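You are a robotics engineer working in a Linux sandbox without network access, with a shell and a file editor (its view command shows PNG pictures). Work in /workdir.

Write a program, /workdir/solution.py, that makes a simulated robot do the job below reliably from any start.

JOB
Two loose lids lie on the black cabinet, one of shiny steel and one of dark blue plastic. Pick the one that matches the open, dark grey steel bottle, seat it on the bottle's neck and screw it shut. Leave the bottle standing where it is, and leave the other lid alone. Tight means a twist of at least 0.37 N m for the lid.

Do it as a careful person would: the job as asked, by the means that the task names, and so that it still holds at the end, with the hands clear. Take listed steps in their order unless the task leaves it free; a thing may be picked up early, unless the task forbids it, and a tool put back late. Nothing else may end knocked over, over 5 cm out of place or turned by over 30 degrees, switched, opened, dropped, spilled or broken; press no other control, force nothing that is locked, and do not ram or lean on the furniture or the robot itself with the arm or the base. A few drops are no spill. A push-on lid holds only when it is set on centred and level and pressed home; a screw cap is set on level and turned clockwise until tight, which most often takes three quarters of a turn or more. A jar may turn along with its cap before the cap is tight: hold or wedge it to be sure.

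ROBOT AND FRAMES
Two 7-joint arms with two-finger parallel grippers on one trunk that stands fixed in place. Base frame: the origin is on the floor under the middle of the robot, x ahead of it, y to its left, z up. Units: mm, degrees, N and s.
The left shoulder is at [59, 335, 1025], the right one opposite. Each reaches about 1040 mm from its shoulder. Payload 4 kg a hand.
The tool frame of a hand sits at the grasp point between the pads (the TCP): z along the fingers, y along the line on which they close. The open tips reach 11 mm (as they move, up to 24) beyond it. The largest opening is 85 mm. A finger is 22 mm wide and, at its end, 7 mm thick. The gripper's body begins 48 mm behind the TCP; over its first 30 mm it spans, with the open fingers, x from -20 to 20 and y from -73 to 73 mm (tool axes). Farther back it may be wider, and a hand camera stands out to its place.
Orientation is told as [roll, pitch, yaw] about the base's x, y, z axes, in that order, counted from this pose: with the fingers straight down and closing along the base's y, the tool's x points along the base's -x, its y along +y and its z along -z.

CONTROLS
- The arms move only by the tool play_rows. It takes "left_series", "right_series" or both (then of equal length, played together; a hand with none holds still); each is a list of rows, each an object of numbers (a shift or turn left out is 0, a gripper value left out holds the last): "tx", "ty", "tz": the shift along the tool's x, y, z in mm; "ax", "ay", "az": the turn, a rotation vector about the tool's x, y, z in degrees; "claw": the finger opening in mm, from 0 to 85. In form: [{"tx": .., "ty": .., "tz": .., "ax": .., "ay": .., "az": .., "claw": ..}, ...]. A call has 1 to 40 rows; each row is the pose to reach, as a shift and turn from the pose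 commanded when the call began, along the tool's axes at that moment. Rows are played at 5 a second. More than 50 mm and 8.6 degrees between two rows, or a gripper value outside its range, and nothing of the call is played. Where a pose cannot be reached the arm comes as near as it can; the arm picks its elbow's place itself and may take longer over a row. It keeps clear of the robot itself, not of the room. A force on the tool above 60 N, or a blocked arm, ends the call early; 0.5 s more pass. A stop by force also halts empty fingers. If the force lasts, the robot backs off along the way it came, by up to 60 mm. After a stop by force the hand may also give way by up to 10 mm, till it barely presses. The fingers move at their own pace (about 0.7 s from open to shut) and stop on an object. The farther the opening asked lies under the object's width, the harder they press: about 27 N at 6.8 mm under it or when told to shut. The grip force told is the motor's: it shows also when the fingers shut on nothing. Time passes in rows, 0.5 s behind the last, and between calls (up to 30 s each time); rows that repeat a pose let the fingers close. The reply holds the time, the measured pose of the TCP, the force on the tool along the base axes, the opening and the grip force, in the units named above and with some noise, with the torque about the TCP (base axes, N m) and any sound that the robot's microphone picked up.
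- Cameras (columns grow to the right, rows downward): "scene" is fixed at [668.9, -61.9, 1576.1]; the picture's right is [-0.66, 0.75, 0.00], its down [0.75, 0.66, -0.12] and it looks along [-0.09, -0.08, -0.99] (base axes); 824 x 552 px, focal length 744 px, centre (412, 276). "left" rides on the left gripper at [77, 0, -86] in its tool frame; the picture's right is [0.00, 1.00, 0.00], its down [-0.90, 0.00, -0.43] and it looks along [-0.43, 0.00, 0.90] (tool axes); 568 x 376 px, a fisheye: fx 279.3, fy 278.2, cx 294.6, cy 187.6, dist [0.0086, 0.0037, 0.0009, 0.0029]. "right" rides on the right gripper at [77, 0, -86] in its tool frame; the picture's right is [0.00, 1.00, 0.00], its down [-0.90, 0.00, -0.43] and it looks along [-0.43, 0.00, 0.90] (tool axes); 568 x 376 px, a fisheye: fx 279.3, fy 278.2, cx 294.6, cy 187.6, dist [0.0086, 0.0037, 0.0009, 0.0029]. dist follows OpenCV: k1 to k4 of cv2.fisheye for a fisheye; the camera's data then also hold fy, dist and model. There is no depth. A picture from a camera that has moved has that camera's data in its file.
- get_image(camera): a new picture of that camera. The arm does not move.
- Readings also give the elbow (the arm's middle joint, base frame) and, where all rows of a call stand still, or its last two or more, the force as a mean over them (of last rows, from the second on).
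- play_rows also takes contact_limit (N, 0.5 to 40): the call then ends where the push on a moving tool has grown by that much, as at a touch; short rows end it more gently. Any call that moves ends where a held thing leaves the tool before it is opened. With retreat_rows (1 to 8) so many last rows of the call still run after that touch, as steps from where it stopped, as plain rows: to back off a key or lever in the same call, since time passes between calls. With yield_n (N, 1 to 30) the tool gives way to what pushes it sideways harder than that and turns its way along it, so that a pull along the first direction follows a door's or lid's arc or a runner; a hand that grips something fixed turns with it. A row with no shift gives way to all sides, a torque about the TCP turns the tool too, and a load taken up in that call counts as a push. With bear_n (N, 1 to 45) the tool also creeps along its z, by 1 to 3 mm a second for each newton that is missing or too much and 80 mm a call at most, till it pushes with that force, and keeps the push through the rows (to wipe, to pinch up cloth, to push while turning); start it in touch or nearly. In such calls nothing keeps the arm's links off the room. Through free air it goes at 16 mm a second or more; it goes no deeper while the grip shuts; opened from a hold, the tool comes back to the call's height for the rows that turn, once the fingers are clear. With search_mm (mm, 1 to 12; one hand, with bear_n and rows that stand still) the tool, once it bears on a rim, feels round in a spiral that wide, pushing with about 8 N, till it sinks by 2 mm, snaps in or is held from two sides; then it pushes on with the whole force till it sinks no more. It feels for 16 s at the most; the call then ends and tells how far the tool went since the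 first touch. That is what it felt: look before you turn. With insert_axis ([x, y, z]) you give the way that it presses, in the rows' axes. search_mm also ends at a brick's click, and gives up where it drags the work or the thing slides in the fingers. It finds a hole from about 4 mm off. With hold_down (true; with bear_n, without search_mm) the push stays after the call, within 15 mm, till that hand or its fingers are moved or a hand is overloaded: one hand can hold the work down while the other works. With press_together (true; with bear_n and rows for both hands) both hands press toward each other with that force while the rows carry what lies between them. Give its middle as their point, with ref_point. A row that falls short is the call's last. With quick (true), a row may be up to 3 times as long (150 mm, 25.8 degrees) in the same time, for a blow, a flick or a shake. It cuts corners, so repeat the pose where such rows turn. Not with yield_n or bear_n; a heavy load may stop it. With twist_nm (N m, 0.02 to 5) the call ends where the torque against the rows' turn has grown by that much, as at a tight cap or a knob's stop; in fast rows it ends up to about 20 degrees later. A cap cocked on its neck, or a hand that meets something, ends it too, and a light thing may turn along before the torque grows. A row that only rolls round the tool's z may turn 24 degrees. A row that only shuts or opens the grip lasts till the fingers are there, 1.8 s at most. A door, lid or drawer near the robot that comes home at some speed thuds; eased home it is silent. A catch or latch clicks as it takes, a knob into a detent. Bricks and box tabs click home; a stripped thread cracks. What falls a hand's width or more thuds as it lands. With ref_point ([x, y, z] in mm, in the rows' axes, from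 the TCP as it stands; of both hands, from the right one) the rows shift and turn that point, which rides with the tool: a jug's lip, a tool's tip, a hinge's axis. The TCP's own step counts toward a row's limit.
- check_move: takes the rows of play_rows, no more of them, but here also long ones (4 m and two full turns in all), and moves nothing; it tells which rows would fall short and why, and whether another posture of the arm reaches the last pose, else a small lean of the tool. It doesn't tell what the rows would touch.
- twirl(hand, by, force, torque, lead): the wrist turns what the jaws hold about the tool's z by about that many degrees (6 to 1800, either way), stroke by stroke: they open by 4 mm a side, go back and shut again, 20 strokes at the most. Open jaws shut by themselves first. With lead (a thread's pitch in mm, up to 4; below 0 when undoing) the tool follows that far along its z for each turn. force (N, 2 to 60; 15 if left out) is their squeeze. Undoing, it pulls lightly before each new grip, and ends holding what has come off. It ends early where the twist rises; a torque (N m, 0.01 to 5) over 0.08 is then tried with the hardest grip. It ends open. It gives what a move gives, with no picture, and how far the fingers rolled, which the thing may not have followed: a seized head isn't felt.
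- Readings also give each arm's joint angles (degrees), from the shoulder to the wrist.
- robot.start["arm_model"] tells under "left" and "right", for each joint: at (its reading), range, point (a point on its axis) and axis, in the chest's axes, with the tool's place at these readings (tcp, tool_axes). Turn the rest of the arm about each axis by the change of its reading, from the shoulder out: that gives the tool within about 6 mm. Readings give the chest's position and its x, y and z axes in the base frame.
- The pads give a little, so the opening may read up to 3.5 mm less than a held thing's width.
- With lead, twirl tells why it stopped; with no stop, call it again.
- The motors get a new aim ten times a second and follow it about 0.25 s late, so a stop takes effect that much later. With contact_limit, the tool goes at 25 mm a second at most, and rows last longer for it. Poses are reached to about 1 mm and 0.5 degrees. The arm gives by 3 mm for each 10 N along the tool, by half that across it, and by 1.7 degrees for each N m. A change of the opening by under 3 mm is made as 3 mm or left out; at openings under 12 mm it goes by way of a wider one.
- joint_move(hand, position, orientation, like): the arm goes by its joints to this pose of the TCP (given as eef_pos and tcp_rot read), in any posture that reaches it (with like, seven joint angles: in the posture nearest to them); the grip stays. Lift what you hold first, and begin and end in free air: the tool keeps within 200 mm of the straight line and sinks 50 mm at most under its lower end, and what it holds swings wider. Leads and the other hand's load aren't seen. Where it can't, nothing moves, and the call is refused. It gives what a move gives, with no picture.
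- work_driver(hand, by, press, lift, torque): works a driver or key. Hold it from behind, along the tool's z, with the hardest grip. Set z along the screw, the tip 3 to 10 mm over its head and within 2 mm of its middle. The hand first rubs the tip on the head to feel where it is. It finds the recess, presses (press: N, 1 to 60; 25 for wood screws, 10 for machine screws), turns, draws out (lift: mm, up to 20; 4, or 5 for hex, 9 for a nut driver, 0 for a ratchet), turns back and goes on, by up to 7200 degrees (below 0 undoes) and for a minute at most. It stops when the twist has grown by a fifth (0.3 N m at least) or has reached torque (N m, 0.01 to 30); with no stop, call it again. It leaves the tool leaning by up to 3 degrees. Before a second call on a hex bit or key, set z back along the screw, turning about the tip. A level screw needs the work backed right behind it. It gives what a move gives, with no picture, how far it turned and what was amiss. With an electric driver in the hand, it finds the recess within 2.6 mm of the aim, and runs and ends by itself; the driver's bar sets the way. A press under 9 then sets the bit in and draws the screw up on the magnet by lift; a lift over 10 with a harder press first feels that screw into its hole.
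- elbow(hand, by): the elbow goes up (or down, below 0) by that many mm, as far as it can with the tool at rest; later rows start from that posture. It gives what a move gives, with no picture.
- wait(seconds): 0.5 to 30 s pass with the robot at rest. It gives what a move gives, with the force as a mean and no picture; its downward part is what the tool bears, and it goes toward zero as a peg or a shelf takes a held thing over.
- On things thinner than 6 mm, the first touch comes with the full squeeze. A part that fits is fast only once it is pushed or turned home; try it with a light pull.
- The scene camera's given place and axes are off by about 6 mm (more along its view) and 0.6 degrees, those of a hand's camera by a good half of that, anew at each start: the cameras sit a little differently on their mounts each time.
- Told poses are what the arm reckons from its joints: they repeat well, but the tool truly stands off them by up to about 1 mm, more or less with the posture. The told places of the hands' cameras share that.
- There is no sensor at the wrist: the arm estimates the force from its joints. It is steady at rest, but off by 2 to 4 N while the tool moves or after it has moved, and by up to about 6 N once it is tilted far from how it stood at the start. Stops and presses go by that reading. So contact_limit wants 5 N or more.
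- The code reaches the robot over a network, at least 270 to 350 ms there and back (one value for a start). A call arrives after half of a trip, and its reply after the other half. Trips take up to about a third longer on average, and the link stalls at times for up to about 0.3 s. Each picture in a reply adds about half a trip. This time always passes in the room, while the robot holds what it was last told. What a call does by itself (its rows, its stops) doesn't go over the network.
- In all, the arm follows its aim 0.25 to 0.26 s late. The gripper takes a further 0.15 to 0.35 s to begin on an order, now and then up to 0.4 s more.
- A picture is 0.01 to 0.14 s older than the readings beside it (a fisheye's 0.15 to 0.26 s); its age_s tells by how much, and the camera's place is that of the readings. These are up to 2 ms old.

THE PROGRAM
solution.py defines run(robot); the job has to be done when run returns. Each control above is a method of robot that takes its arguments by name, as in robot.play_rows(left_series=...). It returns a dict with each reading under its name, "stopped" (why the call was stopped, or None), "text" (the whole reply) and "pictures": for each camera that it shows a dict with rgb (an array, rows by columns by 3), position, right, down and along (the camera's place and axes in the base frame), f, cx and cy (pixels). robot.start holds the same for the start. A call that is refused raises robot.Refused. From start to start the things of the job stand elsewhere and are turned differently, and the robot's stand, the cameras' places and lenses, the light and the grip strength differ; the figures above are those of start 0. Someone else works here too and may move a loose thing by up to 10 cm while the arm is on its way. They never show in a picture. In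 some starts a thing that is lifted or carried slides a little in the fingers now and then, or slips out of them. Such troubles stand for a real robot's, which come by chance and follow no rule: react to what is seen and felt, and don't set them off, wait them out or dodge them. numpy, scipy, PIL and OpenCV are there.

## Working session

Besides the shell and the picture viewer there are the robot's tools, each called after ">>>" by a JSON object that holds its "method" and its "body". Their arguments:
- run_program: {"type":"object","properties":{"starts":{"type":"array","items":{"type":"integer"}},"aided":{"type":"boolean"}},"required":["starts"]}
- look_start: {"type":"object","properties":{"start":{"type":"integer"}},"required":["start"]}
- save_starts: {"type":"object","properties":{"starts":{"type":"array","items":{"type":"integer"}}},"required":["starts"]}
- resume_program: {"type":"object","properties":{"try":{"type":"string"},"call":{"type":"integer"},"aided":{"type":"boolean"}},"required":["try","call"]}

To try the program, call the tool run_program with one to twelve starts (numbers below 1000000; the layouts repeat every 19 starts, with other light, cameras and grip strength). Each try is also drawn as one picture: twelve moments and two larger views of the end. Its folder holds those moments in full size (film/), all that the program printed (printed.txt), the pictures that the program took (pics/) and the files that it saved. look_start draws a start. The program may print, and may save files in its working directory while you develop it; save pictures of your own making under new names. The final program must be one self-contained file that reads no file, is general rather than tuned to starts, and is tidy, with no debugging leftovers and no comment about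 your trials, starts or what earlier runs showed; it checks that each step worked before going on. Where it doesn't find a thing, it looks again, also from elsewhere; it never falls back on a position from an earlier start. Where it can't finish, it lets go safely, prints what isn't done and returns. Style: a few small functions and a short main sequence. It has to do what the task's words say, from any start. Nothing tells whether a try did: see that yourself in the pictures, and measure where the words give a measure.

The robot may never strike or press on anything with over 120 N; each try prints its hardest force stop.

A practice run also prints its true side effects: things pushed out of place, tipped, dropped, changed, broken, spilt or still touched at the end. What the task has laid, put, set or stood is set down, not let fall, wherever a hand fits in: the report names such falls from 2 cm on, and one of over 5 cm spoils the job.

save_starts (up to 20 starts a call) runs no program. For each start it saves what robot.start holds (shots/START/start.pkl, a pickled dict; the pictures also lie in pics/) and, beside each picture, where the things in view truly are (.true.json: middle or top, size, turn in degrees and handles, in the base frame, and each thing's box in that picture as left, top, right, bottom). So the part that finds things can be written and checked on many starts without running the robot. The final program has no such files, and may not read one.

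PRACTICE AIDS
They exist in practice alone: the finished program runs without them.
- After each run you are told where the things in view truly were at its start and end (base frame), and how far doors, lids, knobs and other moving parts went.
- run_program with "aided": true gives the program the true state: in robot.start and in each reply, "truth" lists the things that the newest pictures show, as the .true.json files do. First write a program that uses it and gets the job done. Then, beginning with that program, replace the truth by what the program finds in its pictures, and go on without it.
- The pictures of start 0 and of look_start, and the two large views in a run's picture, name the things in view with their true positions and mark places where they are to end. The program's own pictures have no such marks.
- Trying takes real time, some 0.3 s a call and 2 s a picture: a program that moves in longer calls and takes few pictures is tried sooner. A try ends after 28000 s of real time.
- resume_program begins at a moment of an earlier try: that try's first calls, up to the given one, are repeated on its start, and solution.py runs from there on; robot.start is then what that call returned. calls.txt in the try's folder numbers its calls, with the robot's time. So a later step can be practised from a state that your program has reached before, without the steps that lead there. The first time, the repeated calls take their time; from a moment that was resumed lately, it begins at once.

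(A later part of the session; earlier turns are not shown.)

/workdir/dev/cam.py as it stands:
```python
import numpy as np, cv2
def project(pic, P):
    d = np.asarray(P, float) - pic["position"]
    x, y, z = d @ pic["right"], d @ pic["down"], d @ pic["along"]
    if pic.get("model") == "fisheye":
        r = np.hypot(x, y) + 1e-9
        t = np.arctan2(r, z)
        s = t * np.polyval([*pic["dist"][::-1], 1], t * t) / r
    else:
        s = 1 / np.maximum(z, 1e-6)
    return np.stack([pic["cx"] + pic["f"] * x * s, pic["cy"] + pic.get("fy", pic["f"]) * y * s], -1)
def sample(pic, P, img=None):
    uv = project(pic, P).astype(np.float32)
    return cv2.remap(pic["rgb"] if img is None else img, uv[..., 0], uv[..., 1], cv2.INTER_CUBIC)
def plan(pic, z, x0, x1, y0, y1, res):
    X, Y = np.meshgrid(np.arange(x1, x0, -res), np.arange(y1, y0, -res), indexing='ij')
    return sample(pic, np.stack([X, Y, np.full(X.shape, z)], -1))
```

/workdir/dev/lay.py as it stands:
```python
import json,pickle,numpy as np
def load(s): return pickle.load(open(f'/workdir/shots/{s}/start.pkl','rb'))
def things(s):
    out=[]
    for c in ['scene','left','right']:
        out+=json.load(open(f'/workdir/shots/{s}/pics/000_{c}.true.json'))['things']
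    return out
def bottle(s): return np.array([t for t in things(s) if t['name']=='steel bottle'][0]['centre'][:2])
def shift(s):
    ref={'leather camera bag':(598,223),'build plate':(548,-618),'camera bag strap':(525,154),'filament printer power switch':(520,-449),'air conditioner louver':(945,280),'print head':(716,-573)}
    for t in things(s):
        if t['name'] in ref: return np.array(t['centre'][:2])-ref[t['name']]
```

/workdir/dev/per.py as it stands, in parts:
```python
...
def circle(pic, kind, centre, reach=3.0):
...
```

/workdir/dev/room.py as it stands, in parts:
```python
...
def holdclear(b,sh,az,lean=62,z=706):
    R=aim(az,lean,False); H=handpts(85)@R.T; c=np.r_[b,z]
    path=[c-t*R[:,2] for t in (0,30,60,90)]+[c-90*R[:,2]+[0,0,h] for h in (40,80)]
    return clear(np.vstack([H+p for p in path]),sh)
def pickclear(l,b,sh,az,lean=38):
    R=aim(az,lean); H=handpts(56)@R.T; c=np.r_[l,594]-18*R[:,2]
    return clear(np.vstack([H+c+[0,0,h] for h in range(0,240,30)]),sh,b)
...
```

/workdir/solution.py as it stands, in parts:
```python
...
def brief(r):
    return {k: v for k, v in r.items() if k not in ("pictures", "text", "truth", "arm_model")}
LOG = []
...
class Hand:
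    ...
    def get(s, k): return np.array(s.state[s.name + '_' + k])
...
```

View /workdir/dev/z.png

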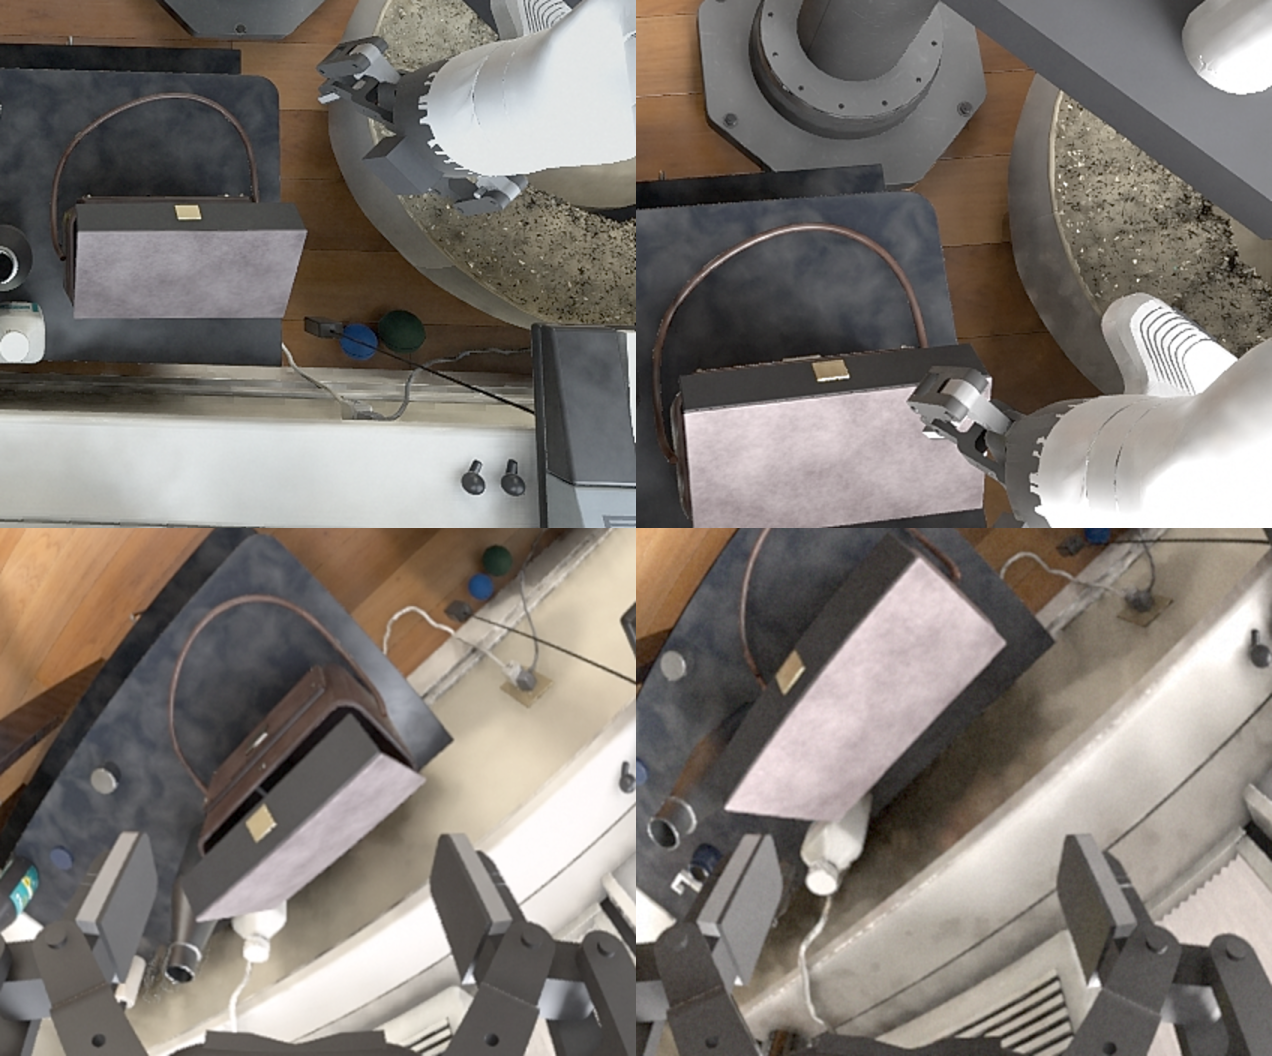

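```bash
cd /workdir; cat > dev/sol.py <<'E'
"""Put the steel lid on the open steel bottle and screw it tight.

One hand, the turner, surveys the cabinet with its camera, picks the lid up and sets it on the neck.
The other hand then holds the bottle while the turner screws the lid down, stroke by stroke.
Units are mm, degrees, N and N m, in the base frame. A pose is (position, matrix of the tool's axes).
"""
from collections import namedtuple

import cv2
import numpy as np
from scipy import ndimage
from scipy.optimize import least_squares
from scipy.spatial.distance import cdist
from scipy.spatial.transform import Rotation

# The job
CABINET = 580                    # height of the cabinet's top
LID_WIDTH, LID_HEIGHT = 38, 28
BOTTLE = ((36, 700), (26, 746), (19, 793), (16, 823))  # outline: (radius, height)
RIM = BOTTLE[-1][1]
SEATED = RIM + 7                 # top of the lid where it lies loose on the neck
TIGHT = 0.37

# The robot
UP = np.array([0, 0, 1.0])
TOOL_DOWN = np.diag([-1.0, 1, -1])  # the tool's axes at roll = pitch = yaw = 0
CAMERA = np.array([77, 0, -86.0])   # hand camera in the tool frame
WRIST, REACH = 310, 700             # from the wrist to the TCP; from the shoulder to the wrist, with a margin
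SAFE = 930                          # a TCP this high passes over all that stands on the cabinet
TOUCH = 8                           # a push that ends a careful move
LID_OPEN, LID_AHEAD = 54, 18        # opening round the lid; how far its middle lies beyond the TCP
HOLD_HEIGHT, HOLD_LEAN = 706, 62    # where and how the bottle is held
STROKE = 60


class Failed(Exception):
    """The job can't go on."""


# ---------------------------------------------------------------- pictures

# A round thing seen from above: its contrast pattern, its edge's radius, and +1 if that edge brightens outward.
Mark = namedtuple("Mark", "name contrast radius sign")
LID = Mark("steel lid", lambda ring: ring(0, 8, 15).min(0) - ring(23, 26).max(0), 18.8, -1)
NECK = Mark("bottle's neck", lambda ring: ring(14, 15, 16).max(0) - ring(0, 5, 10).max(0), 14.25, 1)


def project(pic, points):
    """Column and row at which the picture shows these points."""
    d = points - np.asarray(pic["position"])
    x, y, z = d @ pic["right"], d @ pic["down"], d @ pic["along"]
    if pic.get("model") == "fisheye":
        r = np.hypot(x, y) + 1e-9
        angle = np.arctan2(r, z)
        scale = angle * np.polyval([*pic["dist"][::-1], 1], angle ** 2) / r
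    else:
        scale = 1 / np.maximum(z, 1e-6)
    return np.array([pic["cx"] + pic["f"] * x * scale, pic["cy"] + pic.get("fy", pic["f"]) * y * scale])


def sample(pic, image, points):
    """The image's values at a 2-D array of points; NaN outside it."""
    return cv2.remap(np.float32(image), *np.float32(project(pic, points)), cv2.INTER_LINEAR, borderValue=np.nan)


def level_grid(centre, span, step=1.0):
    x, y = np.mgrid[-span:span + step / 2:step, -span:span + step / 2:step]
    return centre + np.dstack([x, y, 0 * x])


def compass(count):
    """Level unit vectors all round."""
    a = np.arange(count) * 2 * np.pi / count
    return np.c_[np.cos(a), np.sin(a), 0 * a]


def spot(pic, mark, near, span):
    """The place within span of near, at its height, that looks most like the mark, and its contrast."""
    grid = level_grid(near, span + 26)
    plan = np.log(sample(pic, pic["rgb"].min(2), grid) + 15)
    contrasts = [mark.contrast(lambda *radii: np.array([np.roll(plan, np.int32(np.rint(-r * way[:2])), (0, 1)) for r in radii]))
                 for way in compass(20)]
    weakest = np.sort(np.nan_to_num(contrasts, nan=-1), 0)[1:8].mean(0)
    score = cv2.GaussianBlur(weakest, (0, 0), 1)[26:-26, 26:-26]
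    return grid[26:-26, 26:-26].reshape(-1, 3)[score.argmax()], score.max()


def fit_circle(pic, mark, centre):
    """Centre and radius of the mark's edge close to centre, and the share of the edge that lies on that circle."""
    ways, offsets, radius = compass(72), np.arange(-3, 3.05, 0.1), mark.radius
    model = np.c_[ways[:, :2], np.ones(len(ways))]
    for _ in range(2):
        rays = np.nan_to_num(sample(pic, pic["rgb"].min(2), centre + ways[:, None] * (radius + offsets)[:, None]))
        edge = offsets[ndimage.gaussian_filter1d(mark.sign * rays, 5, order=1, mode="nearest").argmax(1)]
        fit = least_squares(lambda v: model @ v - edge, np.zeros(3), loss="cauchy", f_scale=0.4)
        centre, radius = centre + [*fit.x[:2], 0], radius + fit.x[2]
    return centre, radius, np.mean(abs(fit.fun) < 0.8)


def find(pic, mark, near, span, contrast=0.45, misfit=0.9):
    """The mark's centre within span of near, at its height, or None."""
    rough, score = spot(pic, mark, near, span)
    centre, radius, share = fit_circle(pic, mark, rough)
    return centre if score > contrast and share > 0.6 and abs(radius - mark.radius) < misfit else None


def remounted(pic, mount):
    """The picture with its camera shifted and turned by the six numbers of mount."""
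    axes = np.column_stack([pic["right"], pic["down"], pic["along"]])
    right, down, along = (axes @ Rotation.from_rotvec(mount[3:], degrees=True).as_matrix()).T
    return dict(pic, position=pic["position"] + axes @ mount[:3], right=right, down=down, along=along)


def calibrate(tracks):
    """The camera mount at which each track's sightings, (picture, point) of one thing, agree best."""
    def misfit(v):
        pixels = [project(remounted(pic, v[:6]), np.r_[place, point[2]]) - project(pic, point)
                  for place, track in zip(v[6:].reshape(-1, 2), tracks) for pic, point in track]
        return np.r_[v[:3] / 3.5, v[3:6] / 0.35, np.ravel(pixels) / 0.5]
    guess = np.r_[np.zeros(6), np.ravel([track[-1][1][:2] for track in tracks])]
    return least_squares(misfit, guess, loss="soft_l1").x[:6]


def relief(pics, centre):
    """Top points of what stands round centre, found as the heights at which the pictures agree."""
    def blur(image, sigma=2):
        return cv2.GaussianBlur(np.float32(image), (0, 0), sigma)

    images = [np.log(pic["rgb"].mean(2) + 25) for pic in pics]
    images = [blur(image, 0.7) - blur(image, 3) for image in images]
    for pic, image in zip(pics, images):
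        image[int(pic["cy"]) + 45:] = np.nan  # the fingers
    heights, scores = np.arange(CABINET - 40, SAFE - 40, 6.0), []
    for height in heights:
        grid = level_grid(np.r_[centre[:2], height], 350, 2.5)
        views = np.array([sample(pic, image, grid) for pic, image in zip(pics, images)])
        count = blur(np.isfinite(views).sum(0))
        views = np.array([view / np.sqrt(blur(view ** 2) + 0.015 ** 2) for view in np.nan_to_num(views)])
        scores.append(blur(views.sum(0) ** 2 - (views ** 2).sum(0)) / np.maximum(count * (count - 1), 24))
    grid[..., 2] = heights[np.argmax(scores, 0)]
    patches = ndimage.label((np.max(scores, 0) > 0.38) & (grid[..., 2] > CABINET + 15))[0]
    solid = (patches > 0) & (np.bincount(patches.ravel())[patches] > 25)
    return grid[::2, ::2][solid[::2, ::2]]


# ---------------------------------------------------------------- arms

def aim(heading, lean):
    """Tool axes with the fingers leaning from straight down toward heading, and the camera on top."""
    return Rotation.from_euler("yz", [lean, heading + 180], degrees=True).as_matrix() @ TOOL_DOWN


def apart(a, b):
    return np.linalg.norm((a - b)[..., :2], axis=-1)


class Arm:
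    def __init__(self, robot, name):
        self.robot, self.name, self.side = robot, name, 1 if name == "left" else -1
        self.shoulder = np.array([59, 335 * self.side, 1025])
        self.mount = np.zeros(6)
        self.reply = robot.start
        self.goal = self.pose()  # the commanded pose, from which rows count

    def read(self, key):
        return np.array(self.reply[f"{self.name}_{key}"], float)

    def pose(self):
        return self.read("eef_pos"), Rotation.from_euler("xyz", self.read("tcp_rot"), degrees=True).as_matrix() @ TOOL_DOWN

    def play(self, rows, **options):
        self.reply = self.robot.play_rows(**{self.name + "_series": rows}, **options)

    def move(self, *poses, step=40, **options):
        """Go through the poses in straight lines; True if the last is reached."""
        origin, frame = position, axes = self.goal
        rows = []
        for to, to_axes in poses:
            turn = Rotation.from_matrix(axes.T @ to_axes).as_rotvec(degrees=True)
            count = int(max(np.linalg.norm(to - position) / step, np.linalg.norm(turn) / 8)) + 1
            for part in np.arange(1, count + 1) / count:
                turned = Rotation.from_matrix(frame.T @ axes) * Rotation.from_rotvec(turn * part, degrees=True)
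                row = np.r_[frame.T @ (position + (to - position) * part - origin), turned.as_rotvec(degrees=True)]
                rows.append(dict(zip(("tx", "ty", "tz", "ax", "ay", "az"), row.tolist())))
            position, axes = to, to_axes
        self.play(rows, **options)
        off = np.linalg.norm(self.pose()[0] - position) + 100 * Rotation.from_matrix(axes.T @ self.pose()[1]).magnitude()
        reached = not self.reply["stopped"] and off < 12
        self.goal = (position, axes) if reached else self.pose()
        return reached

    def rise(self, height=SAFE):
        position, axes = self.goal
        return position[2] >= height or self.move((np.r_[position[:2], height], axes))

    def swing(self, position, axes, like):
        """Go by the joints, into the posture nearest to like."""
        angles = Rotation.from_matrix(axes @ TOOL_DOWN).as_euler("xyz", degrees=True)
        self.reply = self.robot.joint_move(hand=self.name, position=list(position), orientation=angles.tolist(), like=like)
        self.goal = self.pose()

    def grip(self, opening):
        """Set the fingers and tell the gap that they reach."""
        self.play([{"claw": opening}])
        return self.read("finger_gap")

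    def look(self):
        return remounted(self.robot.get_image(camera=self.name)["pictures"][self.name], self.mount)

    def heading(self, point):
        return np.degrees(np.arctan2(*(point - self.shoulder)[1::-1]))

    def reaches(self, position, axes):
        return np.linalg.norm(position - WRIST * axes[:, 2] - self.shoulder) < REACH

    def lean(self, point, turn=0):
        """The least lean at which the TCP reaches the point, turned that far from the arm's own heading."""
        return next((lean for lean in range(20, 52) if self.reaches(point, aim(self.heading(point) + turn, lean))), 52)

    def view(self, camera, turn=0):
        """A picture from that camera position."""
        axes = aim(self.heading(camera) + turn, self.lean(camera - 110 * UP, turn))
        self.move((camera - axes @ CAMERA, axes))
        return self.look()

    def locate(self, mark, near, height=1060, **limits):
        """Find the mark from above: near where it last was, then from other places and farther afield."""
        self.rise()
        for shift, span in (((-50, 0), 130), ((-90, 90), 200), ((-90, -90), 200), ((30, 0), 260), ((-170, 0), 260)):
            found = find(self.view(np.r_[near[:2] + shift, height]), mark, near, span, **limits)
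            if found is not None:
                return found
        raise Failed(f"the {mark.name} is not to be seen")


# ---------------------------------------------------------------- ways in

def hand_shape(opening):
    """Balls (x, y, z, radius) in the tool frame that make up the fingers, knuckles, camera and wrist."""
    y, tip = opening / 2, 31 - 0.28 * opening
    half = [(7, y + 3, tip, 4), (-7, y + 3, tip, 4), (0, y + 3, -8, 9), (0, y + 8, -28, 14), (0, 43 + y / 4, -52, 20),
            (0, 43 + y / 4, -70, 20), (0, 15, -68, 20), (77, 5, -100, 28), (65, 25, -178, 28)]
    wrist = [(0, 0, z, 38 if z > -150 else 47) for z in range(-115, -360, -35)]
    return np.vstack([half, np.multiply(half, (1, -1, 1, 1)), wrist])


def crowding(opening, axes, path, obstacles):
    """How much of the obstacles, each solid from its top point down, comes close to a hand that follows the path."""
    shape = hand_shape(opening)
    stations = np.vstack([np.linspace(a, b, 7) for a, b in zip(path, path[1:])])
    balls = (stations[:, None] + shape[:, :3] @ axes.T).reshape(-1, 3)
    gaps = np.hypot(cdist(balls[:, :2], obstacles[:, :2]), np.maximum(balls[:, 2:] - obstacles[:, 2], 0))
    gaps = (gaps - np.tile(shape[:, 3], len(stations))[:, None]).min(0)
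    return np.exp(-np.maximum(gaps, 0) / 6).sum()


def way_in(grasp, axes, run):
    """Path down from the safe height and then along the fingers, for the last run, to the grasp."""
    standoff = grasp - run * axes[:, 2]
    return [np.r_[standoff[:2], SAFE], standoff, grasp]


def lid_grasp(top, axes):
    """Where the TCP is when it holds a lid with its top here."""
    return top - LID_HEIGHT / 2 * UP - LID_AHEAD * axes[:, 2]


def plan_pick(arm, lid, neck, room, tried):
    """Heading, lean and path that keep the hand clearest; the lean must also do for the way to the neck."""
    bottle = [np.r_[neck[:2], height] + radius * compass(100) for radius, height in BOTTLE]
    obstacles = np.vstack([room[apart(room, lid) < 260], *bottle])
    least, plans = arm.lean(neck + 40 * UP), []
    for turn in range(-90, 91, 10):
        for lean in range(least, max(least, 45) + 1, 10):
            heading = arm.heading(lid) + turn
            axes = aim(heading, lean)
            path = way_in(lid_grasp(lid, axes), axes, 60)
            if all(arm.reaches(point, axes) for point in path) and all(abs(heading - h) > 15 for h in tried):
                cost = crowding(LID_OPEN, axes, path, obstacles) + (turn / 90) ** 2 + abs(lean - least - 10) / 100
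                plans.append((cost, heading, lean, path))
    if not plans:
        raise Failed("there is no free way to the lid")
    return min(plans, key=lambda plan: plan[0])[1:]


def hold_axes(heading):
    """Tool axes for holding the bottle, with the camera underneath, clear of the other hand."""
    return aim(heading, HOLD_LEAN) * (-1, -1, 1)


def plan_hold(arm, top, room, tried):
    """Heading and path to the bottle's body that keep the hand clearest."""
    obstacles, plans = room[apart(room, top) < 420], []
    for turn in range(-25, 61, 5):
        heading = arm.heading(top) - arm.side * turn
        axes = hold_axes(heading)
        path = way_in(np.r_[top[:2], HOLD_HEIGHT], axes, 80)
        if all(arm.reaches(point, axes) for point in path) and all(abs(heading - h) > 8 for h in tried):
            plans.append((crowding(85, axes, path, obstacles) + ((turn - 5) / 40) ** 2, heading, path))
    if not plans:
        raise Failed("there is no free way to hold the bottle")
    return min(plans, key=lambda plan: plan[0])[1:]


# ---------------------------------------------------------------- steps

def park(arm):
    arm.rise()
    arm.swing((400, 340 * arm.side, 1060), TOOL_DOWN, like=[-40, 15, -50, 100, 10, 75, 160])


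def glance(robot, arms):
    """Rough places of the lid and the neck from the scene camera; the middle of the reach for what it doesn't show."""
    middles = np.array([[700, 0, CABINET + LID_HEIGHT], [700, 0, RIM]], float)
    for attempt in range(2):
        pic = robot.get_image(camera="scene")["pictures"]["scene"]
        places = [find(pic, mark, middle, 250, misfit=2) for mark, middle in zip((LID, NECK), middles)]
        if attempt or all(place is not None for place in places):
            return [middle if place is None else place for place, middle in zip(places, middles)]
        for arm in arms:
            park(arm)


def survey(arm, lid, neck):
    """Look the place over, set the hand camera's mount right, and tell lid, neck and the obstacles round them."""
    arm.grip(85)
    arm.swing((480, 120 * arm.side, 1000), aim(-15 * arm.side, 25), like=[24, 10, -8, 110, 14, 36, -26])
    middle = np.r_[(lid + neck)[:2] / 2, 1070]
    shifts = [(x, y * (-1) ** k * arm.side, 0) for k, x in enumerate((-210, -110, -10)) for y in (110, 10, -90)]
    pics = [arm.view(middle + shift) for shift in shifts]
    neck = arm.locate(NECK, neck)
    pics += [arm.view(neck + (-30, 0, 190), turn) for turn in (-40, 40)]
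    tracks = []
    for mark, near in ((LID, lid), (NECK, neck)):
        track = [(pic, point) for pic in pics if (point := find(pic, mark, near, 130)) is not None]
        if track:
            usual = max((point for _, point in track), key=lambda a: sum(apart(a, b) < 12 for _, b in track))
            tracks.append([(pic, point) for pic, point in track if apart(point, usual) < 12])
    if tracks:
        arm.mount = calibrate(tracks)
    room = relief([remounted(pic, arm.mount) for pic in pics], middle - (40, 0, 0))
    return neck, room[(apart(room, lid) > 45) & (apart(room, neck) > 50)]


def holds(arm, width):
    return abs(arm.read("finger_gap") - (width - 1)) < 3


def pick_lid(arm, lid, neck, room):
    """Take the lid and lift it; tell the lean of the grasp, the path it came by, and where lid and neck were."""
    tried = []
    for _ in range(6):
        neck, lid = arm.locate(NECK, neck), arm.locate(LID, lid)
        heading, lean, path = plan_pick(arm, lid, neck, room, tried)
        axes = aim(heading, lean)
        arm.grip(LID_OPEN)
        if not (arm.move((path[0], axes)) and arm.move((path[1], axes), contact_limit=TOUCH)):
            tried.append(heading)
            continue
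        seen = find(arm.look(), LID, lid, 8, contrast=0.2, misfit=1.5)
        if seen is None:
            continue
        path[2] = lid_grasp(seen, axes)
        if not arm.move((path[2], axes), step=5, contact_limit=TOUCH):
            tried.append(heading)
        elif arm.grip(0) and holds(arm, LID_WIDTH):
            arm.move((path[1], axes), (path[0], axes), step=25)
            return lean, [(point, axes) for point in path], seen, neck
        arm.grip(LID_OPEN)
        arm.move((path[1], axes))
    raise Failed("the lid could not be picked up")


def lid_in_hand(arm, pic):
    """From the TCP to the middle of the held lid's top, as the picture shows it; None if it doesn't."""
    position, axes = arm.pose()
    rough, _ = spot(pic, LID, 2 * position - lid_grasp(position, axes), 12)
    centre, radius, share = fit_circle(pic, LID, rough)
    top = pic["position"] + (centre - pic["position"]) * LID.radius / radius
    print("DBG inhand", (top - (2 * position - lid_grasp(position, axes))).round(1), round(radius, 2), round(share, 2), round(_, 2))
    return top - position if share > 0.5 else None


def seat_lid(arm, lean, neck):
    """Set the held lid on the neck and let go of it; tell where its top is, or None if it isn't on."""
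    for _ in range(4):
        axes = aim(arm.heading(neck), lean)
        hover = lid_grasp(neck + 70 * UP, axes) - 70 * aim(arm.heading(neck), 0)[:, 0]
        arm.move((np.r_[hover[:2], SAFE], axes), (hover, axes), step=25)
        if not holds(arm, LID_WIDTH):
            return None
        pic = arm.look()
        seen, offset = find(pic, NECK, neck, 130), lid_in_hand(arm, pic)
        if seen is None or offset is None:
            return None
        moved, neck = apart(seen, neck) > 10, seen
        if moved:
            continue
        seat = np.r_[neck[:2], SEATED] - offset + arm.goal[0] - arm.pose()[0]
        arm.move((np.r_[seat[:2], hover[2]], axes), (seat + 30 * UP, axes), step=15)
        arm.move((seat - UP, axes), step=2, contact_limit=TOUCH - 2)
        print("DBG seat", (arm.pose()[0] - seat).round(1), arm.reply["stopped"])
        if holds(arm, LID_WIDTH) and arm.pose()[0][2] < seat[2] + 5:
            arm.grip(LID_OPEN)
            arm.rise()
            return np.r_[neck[:2], SEATED]
        arm.rise(hover[2])
    return None


def hold_bottle(holder, turner, top, room):
    """Close the holder round the bottle's body, watched by the turner's camera; tell the way back out."""
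    tried = []
    holder.grip(85)
    holder.swing((580, 230 * holder.side, 1020), hold_axes(-12 * holder.side), like=[20, 45, 10, 125, 0, -40, 160])
    for _ in range(5):
        holder.rise()
        top = turner.locate(LID, top, height=1140, contrast=0.2, misfit=1.5)
        heading, path = plan_hold(holder, top, room, tried)
        axes = hold_axes(heading)
        if not (holder.move((path[0], axes)) and holder.move((path[1], axes), contact_limit=TOUCH)):
            tried.append(heading)
            continue
        if find(turner.look(), LID, top, 2, contrast=0.1, misfit=1.5) is None:
            continue
        if not holder.move((path[2], axes), step=5, contact_limit=TOUCH - 2):
            tried.append(heading)
        elif holder.grip(0) and holds(holder, 2 * BOTTLE[0][0]):
            return top, (path[1], axes)
        holder.grip(85)
        holder.move((path[1], axes), step=15)
    raise Failed("the bottle could not be held")


def screw_tight(turner, holder, top):
    """Turn the lid clockwise in strokes until the fingers slip on it with the twist of a tight lid."""
    own, lean = turner.heading(top), turner.lean(top, STROKE / 2)
    seen = find(turner.view(top + (-20, 0, 190)), LID, top, 10, contrast=0.1, misfit=1.5)
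    print("DBG top", top.round(1), seen)
    if seen is None:
        raise Failed("the lid is not on the neck")
    arc = [aim(heading, lean) for heading in own + np.linspace(STROKE / 2, -STROKE / 2, 9)]
    start = lid_grasp(seen, arc[0])
    turner.move((start + 60 * UP, arc[0]))
    if not turner.move((start, arc[0]), step=5, contact_limit=TOUCH):
        raise Failed("the fingers don't get round the lid")
    twists = []
    for stroke in range(24):
        if not (turner.grip(0) and holds(turner, LID_WIDTH) and holds(holder, 2 * BOTTLE[0][0])):
            raise Failed("the lid or the bottle is not held")
        poses = [(lid_grasp(seen - min(0.5 * (stroke + 1), 3.5) * UP, axes), axes) for axes in arc]
        turner.move(*poses[1:])
        loaded = np.array([turner.reply[arm.name + "_torque"][2] for arm in (turner, holder)])
        turner.grip(LID_OPEN - 6)
        free = np.array([turner.reply[arm.name + "_torque"][2] for arm in (turner, holder)])
        twists.append((loaded - free) @ (0.5, -0.5))
        print("DBG twist", loaded, free, round(twists[-1], 2))
        if len(twists) >= 9:
            return
        turner.move(*poses[-2::-1])
    raise Failed("the lid does not get tight")


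def run(robot):
    left, right = Arm(robot, "left"), Arm(robot, "right")
    lid, neck = glance(robot, (left, right))
    turner, holder = (right, left) if neck[1] < -90 else (left, right)
    park(holder)
    neck, room = survey(turner, lid, neck)
    lean, path, lid, neck = pick_lid(turner, lid, neck, room)
    top = seat_lid(turner, lean, neck)
    if top is None:
        raise Failed("the lid is not seated")
    top, way_out = hold_bottle(holder, turner, top, room)
    screw_tight(turner, holder, top)
    turner.rise(1030)
    holder.grip(85)
    holder.move(way_out, step=15)
    holder.rise()
    turner.look()
E
cat > dev/wrap.py <<'E'


# ---- development wrapper
import pickle, traceback, builtins, time as _time
_run, _LOG, _OUT = run, [], []
def print(*a, **k):
    s = " ".join(map(str, a)); _OUT.append(s)
    if not s.startswith(("DBG", " ")): builtins.print(s)
class _Proxy:
    def __init__(s, robot): s._r, s.start, s.Refused, s.n, s.last = robot, robot.start, robot.Refused, 0, robot.start
    def __getattr__(s, name):
        def call(**k):
            import sys
            f = sys._getframe(1); names = []
            while f and f.f_code.co_name != 'run': names.append(f.f_code.co_name); f = f.f_back
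            r = getattr(s._r, name)(**k); s.n += 1
            who = '/'.join(n for n in names[::-1] if n not in ('play', '<listcomp>'))
            if name == 'get_image':
                tr = [t for t in r.get('truth', []) if t['name'] == 'steel bottle' or t.get('size') == [38, 38, 28]]
                _LOG.append((who, k['camera'], {a: b for a, b in s.last.items() if a not in ('pictures', 'text', 'truth', 'arm_model')}, r['pictures'][k['camera']], tr))
                _OUT.append(f"  {s.n:3d} {who} pic{len(_LOG)-1} " + ' '.join(f"{t['name'][:3]}{[round(c) for c in t['centre']]}y{t['yaw']:.0f}t{t['tilt']}" for t in tr))
            elif 'left_eef_pos' in r:
                s.last = r
                h = k.get('hand') or ('left' if 'left_series' in k else 'right')
                extra = [l for l in r['text'].split('\n') if not l.startswith(('time', 'left_', 'right_', 'chest', 'right joints', 'left joints'))]
                _OUT.append(f"  {s.n:3d} {r['time']:.0f}s {who} {h[0]} p{r[h+'_eef_pos']} r{[round(a,1) for a in r[h+'_tcp_rot']]} F{r[h+'_wrist_force']} g{r[h+'_finger_gap']}/{r[h+'_gripper_force']} q{[round(a) for a in r[h+'_joint angles']]}" + (f" !! {extra}" if extra else ''))
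            return r
        return call
def _spy(name, show):
    f = globals()[name]
    def g(*a, **k):
        t = _time.process_time(); r = f(*a, **k); _OUT.append(f"DBG {name} {show(a, r)} ({_time.process_time()-t:.1f}s)"); _SAVE.setdefault(name, []).append(r); return r
    globals()[name] = g
_SAVE = {}
_spy('calibrate', lambda a, r: f"{[len(t) for t in a[0]]} {r.round(2)}")
_spy('relief', lambda a, r: len(r))
_spy('plan_pick', lambda a, r: f"lid{a[1].round(1)} neck{a[2].round(1)} heading {r[0]:.0f} lean {r[1]}")
_spy('plan_hold', lambda a, r: f"top{a[1].round(1)} heading {r[0]:.0f}")
def run(robot):
    try: _run(_Proxy(robot))
    except Exception: s = traceback.format_exc(); _OUT.append(s); builtins.print(s[-300:])
    finally:
        open('trace.txt', 'w').write('\n'.join(_OUT) + '\n'); pickle.dump((_LOG, _SAVE), open('log.pkl', 'wb'))
E
cat dev/sol.py dev/wrap.py > solution.py; python3 - <<'E'
import sys; sys.path.insert(0,'dev')
import solution as S, common, numpy as np
print(abs(S.aim(33,41)-common.aim(33,41)).max(), abs(S.hold_axes(33)-common.aim(33,62,False)).max())
from lay import *
for s in range(19):
    pic=load(s)['pictures']['scene']
    r=[S.find(pic,m,np.array([700,0,z],float),250,misfit=2) for m,z in((S.LID,608),(S.NECK,823))]
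    print(s,[None if a is None else a[:2].round() for a in r],bottle(s),end='; ')
E
```

```text
1.1102230246251565e-16 1.1102230246251565e-16
0 [array([628.,  -2.]), array([729., -55.])] [731. -56.]; 1 [array([648.,  13.]), array([ 759., -177.])] [ 760. -177.]; 2 [array([637., -50.]), array([778.,   3.])] [772.   5.]; 3 [array([639.,   2.]), array([793.,  16.])] [791.  17.]; 4 [array([665.,  44.]), array([827.,  31.])] [832.  24.]; 5 [array([658.,  34.]), array([ 784., -175.])] [ 796. -175.]; 6 [array([634.,  24.]), array([811., 104.])] [814.  89.]; 7 [array([662.,  27.]), array([747., -28.])] [746. -30.]; 8 [array([619., -10.]), array([703., -53.])] [709. -51.]; 9 [array([688.,  49.]), array([670., -50.])] [668. -49.]; 10 [array([643., -63.]), array([801., -64.])] [796. -60.]; 11 [array([652., -22.]), array([762., 126.])] [777. 130.]; 12 [array([561., -13.]), array([655.,  88.])] [651.  91.]; 13 [array([631.,  -7.]), array([689., -92.])] [689. -92.]; 14 [array([656., -64.]), array([816.,  -3.])] [802.  -4.]; 15 [array([673.,  58.]), array([ 781., -161.])] [ 792. -169.]; 16 [array([687.,  47.]), array([792.,  30.])] [779.  19.]; 17 [array([599., -19.]), array([ 670., -106.])] [ 674. -109.]; 18 [array([673.,  35.]), array([738., -63.])] [733. -68.]; 
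```

```bash
cd /workdir; cat > dev/t7.py <<'E'
import sys; sys.path.insert(0,'/workdir/dev'); sys.path.insert(0,'/workdir')
import solution as S, numpy as np, pickle, room as RM, time
from lay import *
class Rb: pass
for s in (1,9,12):
    L=pickle.load(open(f'runs/009_start{s}/log.pkl','rb')); rb=Rb(); rb.start=load(s)
    T=[t for e in L for t in e[4]]
    b=np.r_[[t for t in T if t['name']=='steel bottle'][0]['centre'][:2],823]; l=np.r_[[t for t in T if t.get('size')==[38,38,28]][0]['centre'][:2],608]
    room=S.relief([e[3] for e in L[1:13]],(b+l)/2-(40,0,0)); room=room[(S.apart(room,l)>45)&(S.apart(room,b)>50)]
    t,h=[S.Arm(rb,n) for n in (('right','left') if b[1]<-90 else ('left','right'))]
    hd,ln,_=S.plan_pick(t,l,b,room,[]); hh,_=S.plan_hold(h,b,room,[])
    print(s,len(room),'pick',round(hd),ln,RM.pickclear(l[:2],b[:2],shift(s),hd,ln),'hold',round(hh),RM.holdclear(b[:2],shift(s),hh))
print(*S._OUT,sep='\n')
E
python3 dev/t7.py
```

```text
1 1784 pick 31 30 (np.float64(12.35582262866696), 'strap') hold -41 (np.float64(64.79580445086796), 'bag')
9 1853 pick -25 40 (np.float64(-8.800560446506935), 'bag') hold 30 (np.float64(98.7218370749901), 'table')
12 1955 pick -35 30 (np.float64(40.60665801507058), 'bottle') hold 46 (np.float64(2.8875076604959906), 'bag')
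DBG relief 1910 (3.2s)
DBG plan_pick lid[650.  14. 608.] neck[ 760. -177.  823.] heading 31 lean 30 (0.2s)
DBG plan_hold top[ 760. -177.  823.] heading -41 (0.1s)
DBG relief 1959 (3.0s)
DBG plan_pick lid[684.  48. 608.] neck[668. -49. 823.] heading -25 lean 40 (0.2s)
DBG plan_hold top[668. -49. 823.] heading 30 (0.1s)
DBG relief 2037 (2.9s)
DBG plan_pick lid[556. -10. 608.] neck[651.  91. 823.] heading -35 lean 30 (0.2s)
DBG plan_hold top[651.  91. 823.] heading 46 (0.2s)
```

>>> {"method": "run_program", "body": {"starts": [0,12], "aided": true}}

```text
start 0: the program ran to its end; ended at 77 s after 42 calls; force stops 0; side effects: flask/cap is still touched; picture: runs/010_start0/film.png
truly, at the start (base frame, mm): steel bottle middle [731.0, -56.0, 701.0], turned -174.0 degrees; leather camera bag flap middle [598.0, 223.0, 784.0], turned to 41.8 degrees (shut 0.0, open 120.0); filament printer power switch middle [520.0, -449.0, 741.0], turned to -0.0 degrees (shut 0.0, open 36.0); filament printer home button middle [498.0, -483.0, 737.0], slid to -0.0 (shut 0.0, open 2.0); leather camera bag middle [598.0, 223.0, 655.0], turned -43.0 degrees; lid middle [792.0, 170.0, 741.0], turned -45.0 degrees; filament printer load button middle [476.0, -505.0, 737.0], slid to -0.0 (shut 0.0, open 2.0); camera bag strap middle [525.0, 154.0, 604.0]; filament printer unload button middle [454.0, -527.0, 737.0], slid to -0.0 (shut 0.0, open 2.0); print head middle [716.0, -573.0, 990.0], slid to 0.0 (shut 0.0, open 240.0); printer second feed tube middle [636.0, -615.0, 1096.0]; filament printer file button middle [432.0, -549.0, 737.0], slid to -0.0 (shut 0.0, open 2.0); printer feed tube middle [646.0, -619.0, 1125.0]; air conditioner louver middle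 [945.0, 280.0, 1055.0], slid to 0.0 (shut 0.0, open 30.0); filament printer print button middle [410.0, -571.0, 737.0], slid to -0.0 (shut 0.0, open 2.0)
truly, at the end (base frame, mm): steel bottle middle [731.0, -56.0, 701.0], turned -174.0 degrees; lid middle [670.0, -21.0, 879.0], turned -55.0 degrees; leather camera bag flap middle [598.0, 223.0, 784.0], turned to 41.8 degrees (shut 0.0, open 120.0); lid middle [792.0, 170.0, 741.0], turned -45.0 degrees; rubbing alcohol bottle middle [792.0, 170.0, 663.0], turned -45.0 degrees; leather camera bag middle [598.0, 223.0, 655.0], turned -43.0 degrees; lid middle [788.0, -131.0, 586.0], turned -45.0 degrees; filament printer power switch middle [520.0, -449.0, 741.0], turned to -0.0 degrees (shut 0.0, open 36.0); spray bottle trigger middle [869.0, -296.0, 800.0], turned to -0.0 degrees (shut 0.0, open 20.0); printer second feed tube middle [636.0, -615.0, 1096.0]; camera bag strap middle [525.0, 154.0, 604.0]; filament printer home button middle [498.0, -483.0, 737.0], slid to -0.0 (shut 0.0, open 2.0); filament printer load button middle [476.0, -505.0, 737.0], slid to -0.0 (shut 0.0, open 2.0); filament printer unload button middle [454.0, -527.0, 737.0], slid to -0.0 (shut 0.0, open 2.0); small glass jar middle [921.0, 56.0, 634.0], turned -45.0 degrees; spray bottle middle [842.0, -283.0, 712.0], turned 155.0 degrees
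truly, parts that move: leather camera bag flap turns from 0 (shut) to 120 (open) degrees: 41.8 at the start, 41.8 to 41.8 on the way, 41.8 at the end; filament printer power switch turns from 0 (shut) to 36 (open) degrees: -0 at the start, -0 to -0 on the way, -0 at the end; filament printer home button slides from 0 (shut) to 2 (open) mm: -0 at the start, -0 to -0 on the way, -0 at the end; filament printer load button slides from 0 (shut) to 2 (open) mm: -0 at the start, -0 to -0 on the way, -0 at the end; filament printer unload button slides from 0 (shut) to 2 (open) mm: -0 at the start, -0 to -0 on the way, -0 at the end; print head slides from 0 (shut) to 240 (open) mm: 0 at the start, 0 to 0 on the way, 0 at the end; filament printer file button slides from 0 (shut) to 2 (open) mm: -0 at the start, -0 to -0 on the way, -0 at the end; air conditioner louver slides from 0 (shut) to 30 (open) mm: 0 at the start, 0 to 0 on the way, 0 at the end
Traceback (most recent call last):
  File "solution.py", line 520, in run
    try: _run(_Proxy(robot))
         ~~~~^^^^^^^^^^^^^^^
  File "solution.py", line 473, in run
    raise Failed("the lid is not seated")
<run_path>.Failed: the lid is not seated

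start 12: the program ran to its end; ended at 222 s after 104 calls; force stops 0; side effects: none; picture: runs/010_start12/film.png
truly, at the start (base frame, mm): steel bottle middle [651.0, 91.0, 701.0], turned 122.0 degrees; leather camera bag flap middle [562.0, 258.0, 784.0], turned to 41.8 degrees (shut 0.0, open 120.0); lid middle [757.0, 205.0, 741.0], turned -45.0 degrees; leather camera bag middle [562.0, 258.0, 655.0], turned -43.0 degrees; earbud middle [503.0, 614.0, 779.0], turned -73.0 degrees; air conditioner louver middle [910.0, 315.0, 1055.0], slid to 0.0 (shut 0.0, open 30.0); earbud middle [475.0, 641.0, 779.0], turned -59.0 degrees; filament printer power switch middle [484.0, -413.0, 741.0], turned to -0.0 degrees (shut 0.0, open 36.0); camera bag strap middle [489.0, 189.0, 604.0]; rubbing alcohol bottle middle [757.0, 205.0, 663.0], turned -45.0 degrees; filament printer home button middle [463.0, -448.0, 737.0], slid to -0.0 (shut 0.0, open 2.0); top c piano key middle [338.0, 659.0, 803.0], turned to -0.0 degrees (shut 0.0, open 3.0); filament printer load button middle [441.0, -470.0, 737.0], slid to -0.0 (shut 0.0, open 2.0); printer second feed tube middle [600.0, -580.0, 1096.0]
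truly, at the end (base frame, mm): steel bottle middle [649.0, 92.0, 701.0], turned 125.0 degrees; lid middle [649.0, 92.0, 812.0], turned 61.0 degrees; leather camera bag flap middle [562.0, 258.0, 784.0], turned to 41.8 degrees (shut 0.0, open 120.0); lid middle [757.0, 205.0, 741.0], turned -45.0 degrees; air conditioner louver middle [910.0, 315.0, 1055.0], slid to 0.0 (shut 0.0, open 30.0); rubbing alcohol bottle middle [757.0, 205.0, 663.0], turned -45.0 degrees; leather camera bag middle [562.0, 258.0, 655.0], turned -43.0 degrees; camera bag strap middle [489.0, 189.0, 604.0]; spray bottle trigger middle [834.0, -261.0, 800.0], turned to -0.0 degrees (shut 0.0, open 20.0); lid middle [711.0, -137.0, 586.0], turned -45.0 degrees; small glass jar middle [885.0, 91.0, 634.0], turned -45.0 degrees; air conditioner warmer button middle [1039.0, 201.0, 921.0], slid to -0.0 (shut 0.0, open 2.0); spray bottle middle [806.0, -248.0, 712.0], turned 155.0 degrees; grease tub middle [863.0, -42.0, 605.0], turned -45.0 degrees; air conditioner cooler button middle [1039.0, 201.0, 887.0], slid to -0.0 (shut 0.0, open 2.0); air conditioner mode button middle [1039.0, 201.0, 853.0], slid to -0.0 (shut 0.0, open 2.0)
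truly, parts that move: leather camera bag flap turns from 0 (shut) to 120 (open) degrees: 41.8 at the start, 41.8 to 41.8 on the way, 41.8 at the end; air conditioner louver slides from 0 (shut) to 30 (open) mm: 0 at the start, 0 to 0 on the way, 0 at the end; filament printer power switch turns from 0 (shut) to 36 (open) degrees: -0 at the start, -0 to -0 on the way, -0 at the end; filament printer home button slides from 0 (shut) to 2 (open) mm: -0 at the start, -0 to -0 on the way, -0 at the end; top c piano key turns from 0 (shut) to 3 (open) degrees: -0 at the start, -0 to -0 on the way, -0 at the end; filament printer load button slides from 0 (shut) to 2 (open) mm: -0 at the start, -0 to -0 on the way, -0 at the end; print head slides from 0 (shut) to 240 (open) mm: 0 at the start, 0 to 0 on the way, 0 at the end; filament printer unload button slides from 0 (shut) to 2 (open) mm: -0 at the start, -0 to -0 on the way, -0 at the end
```

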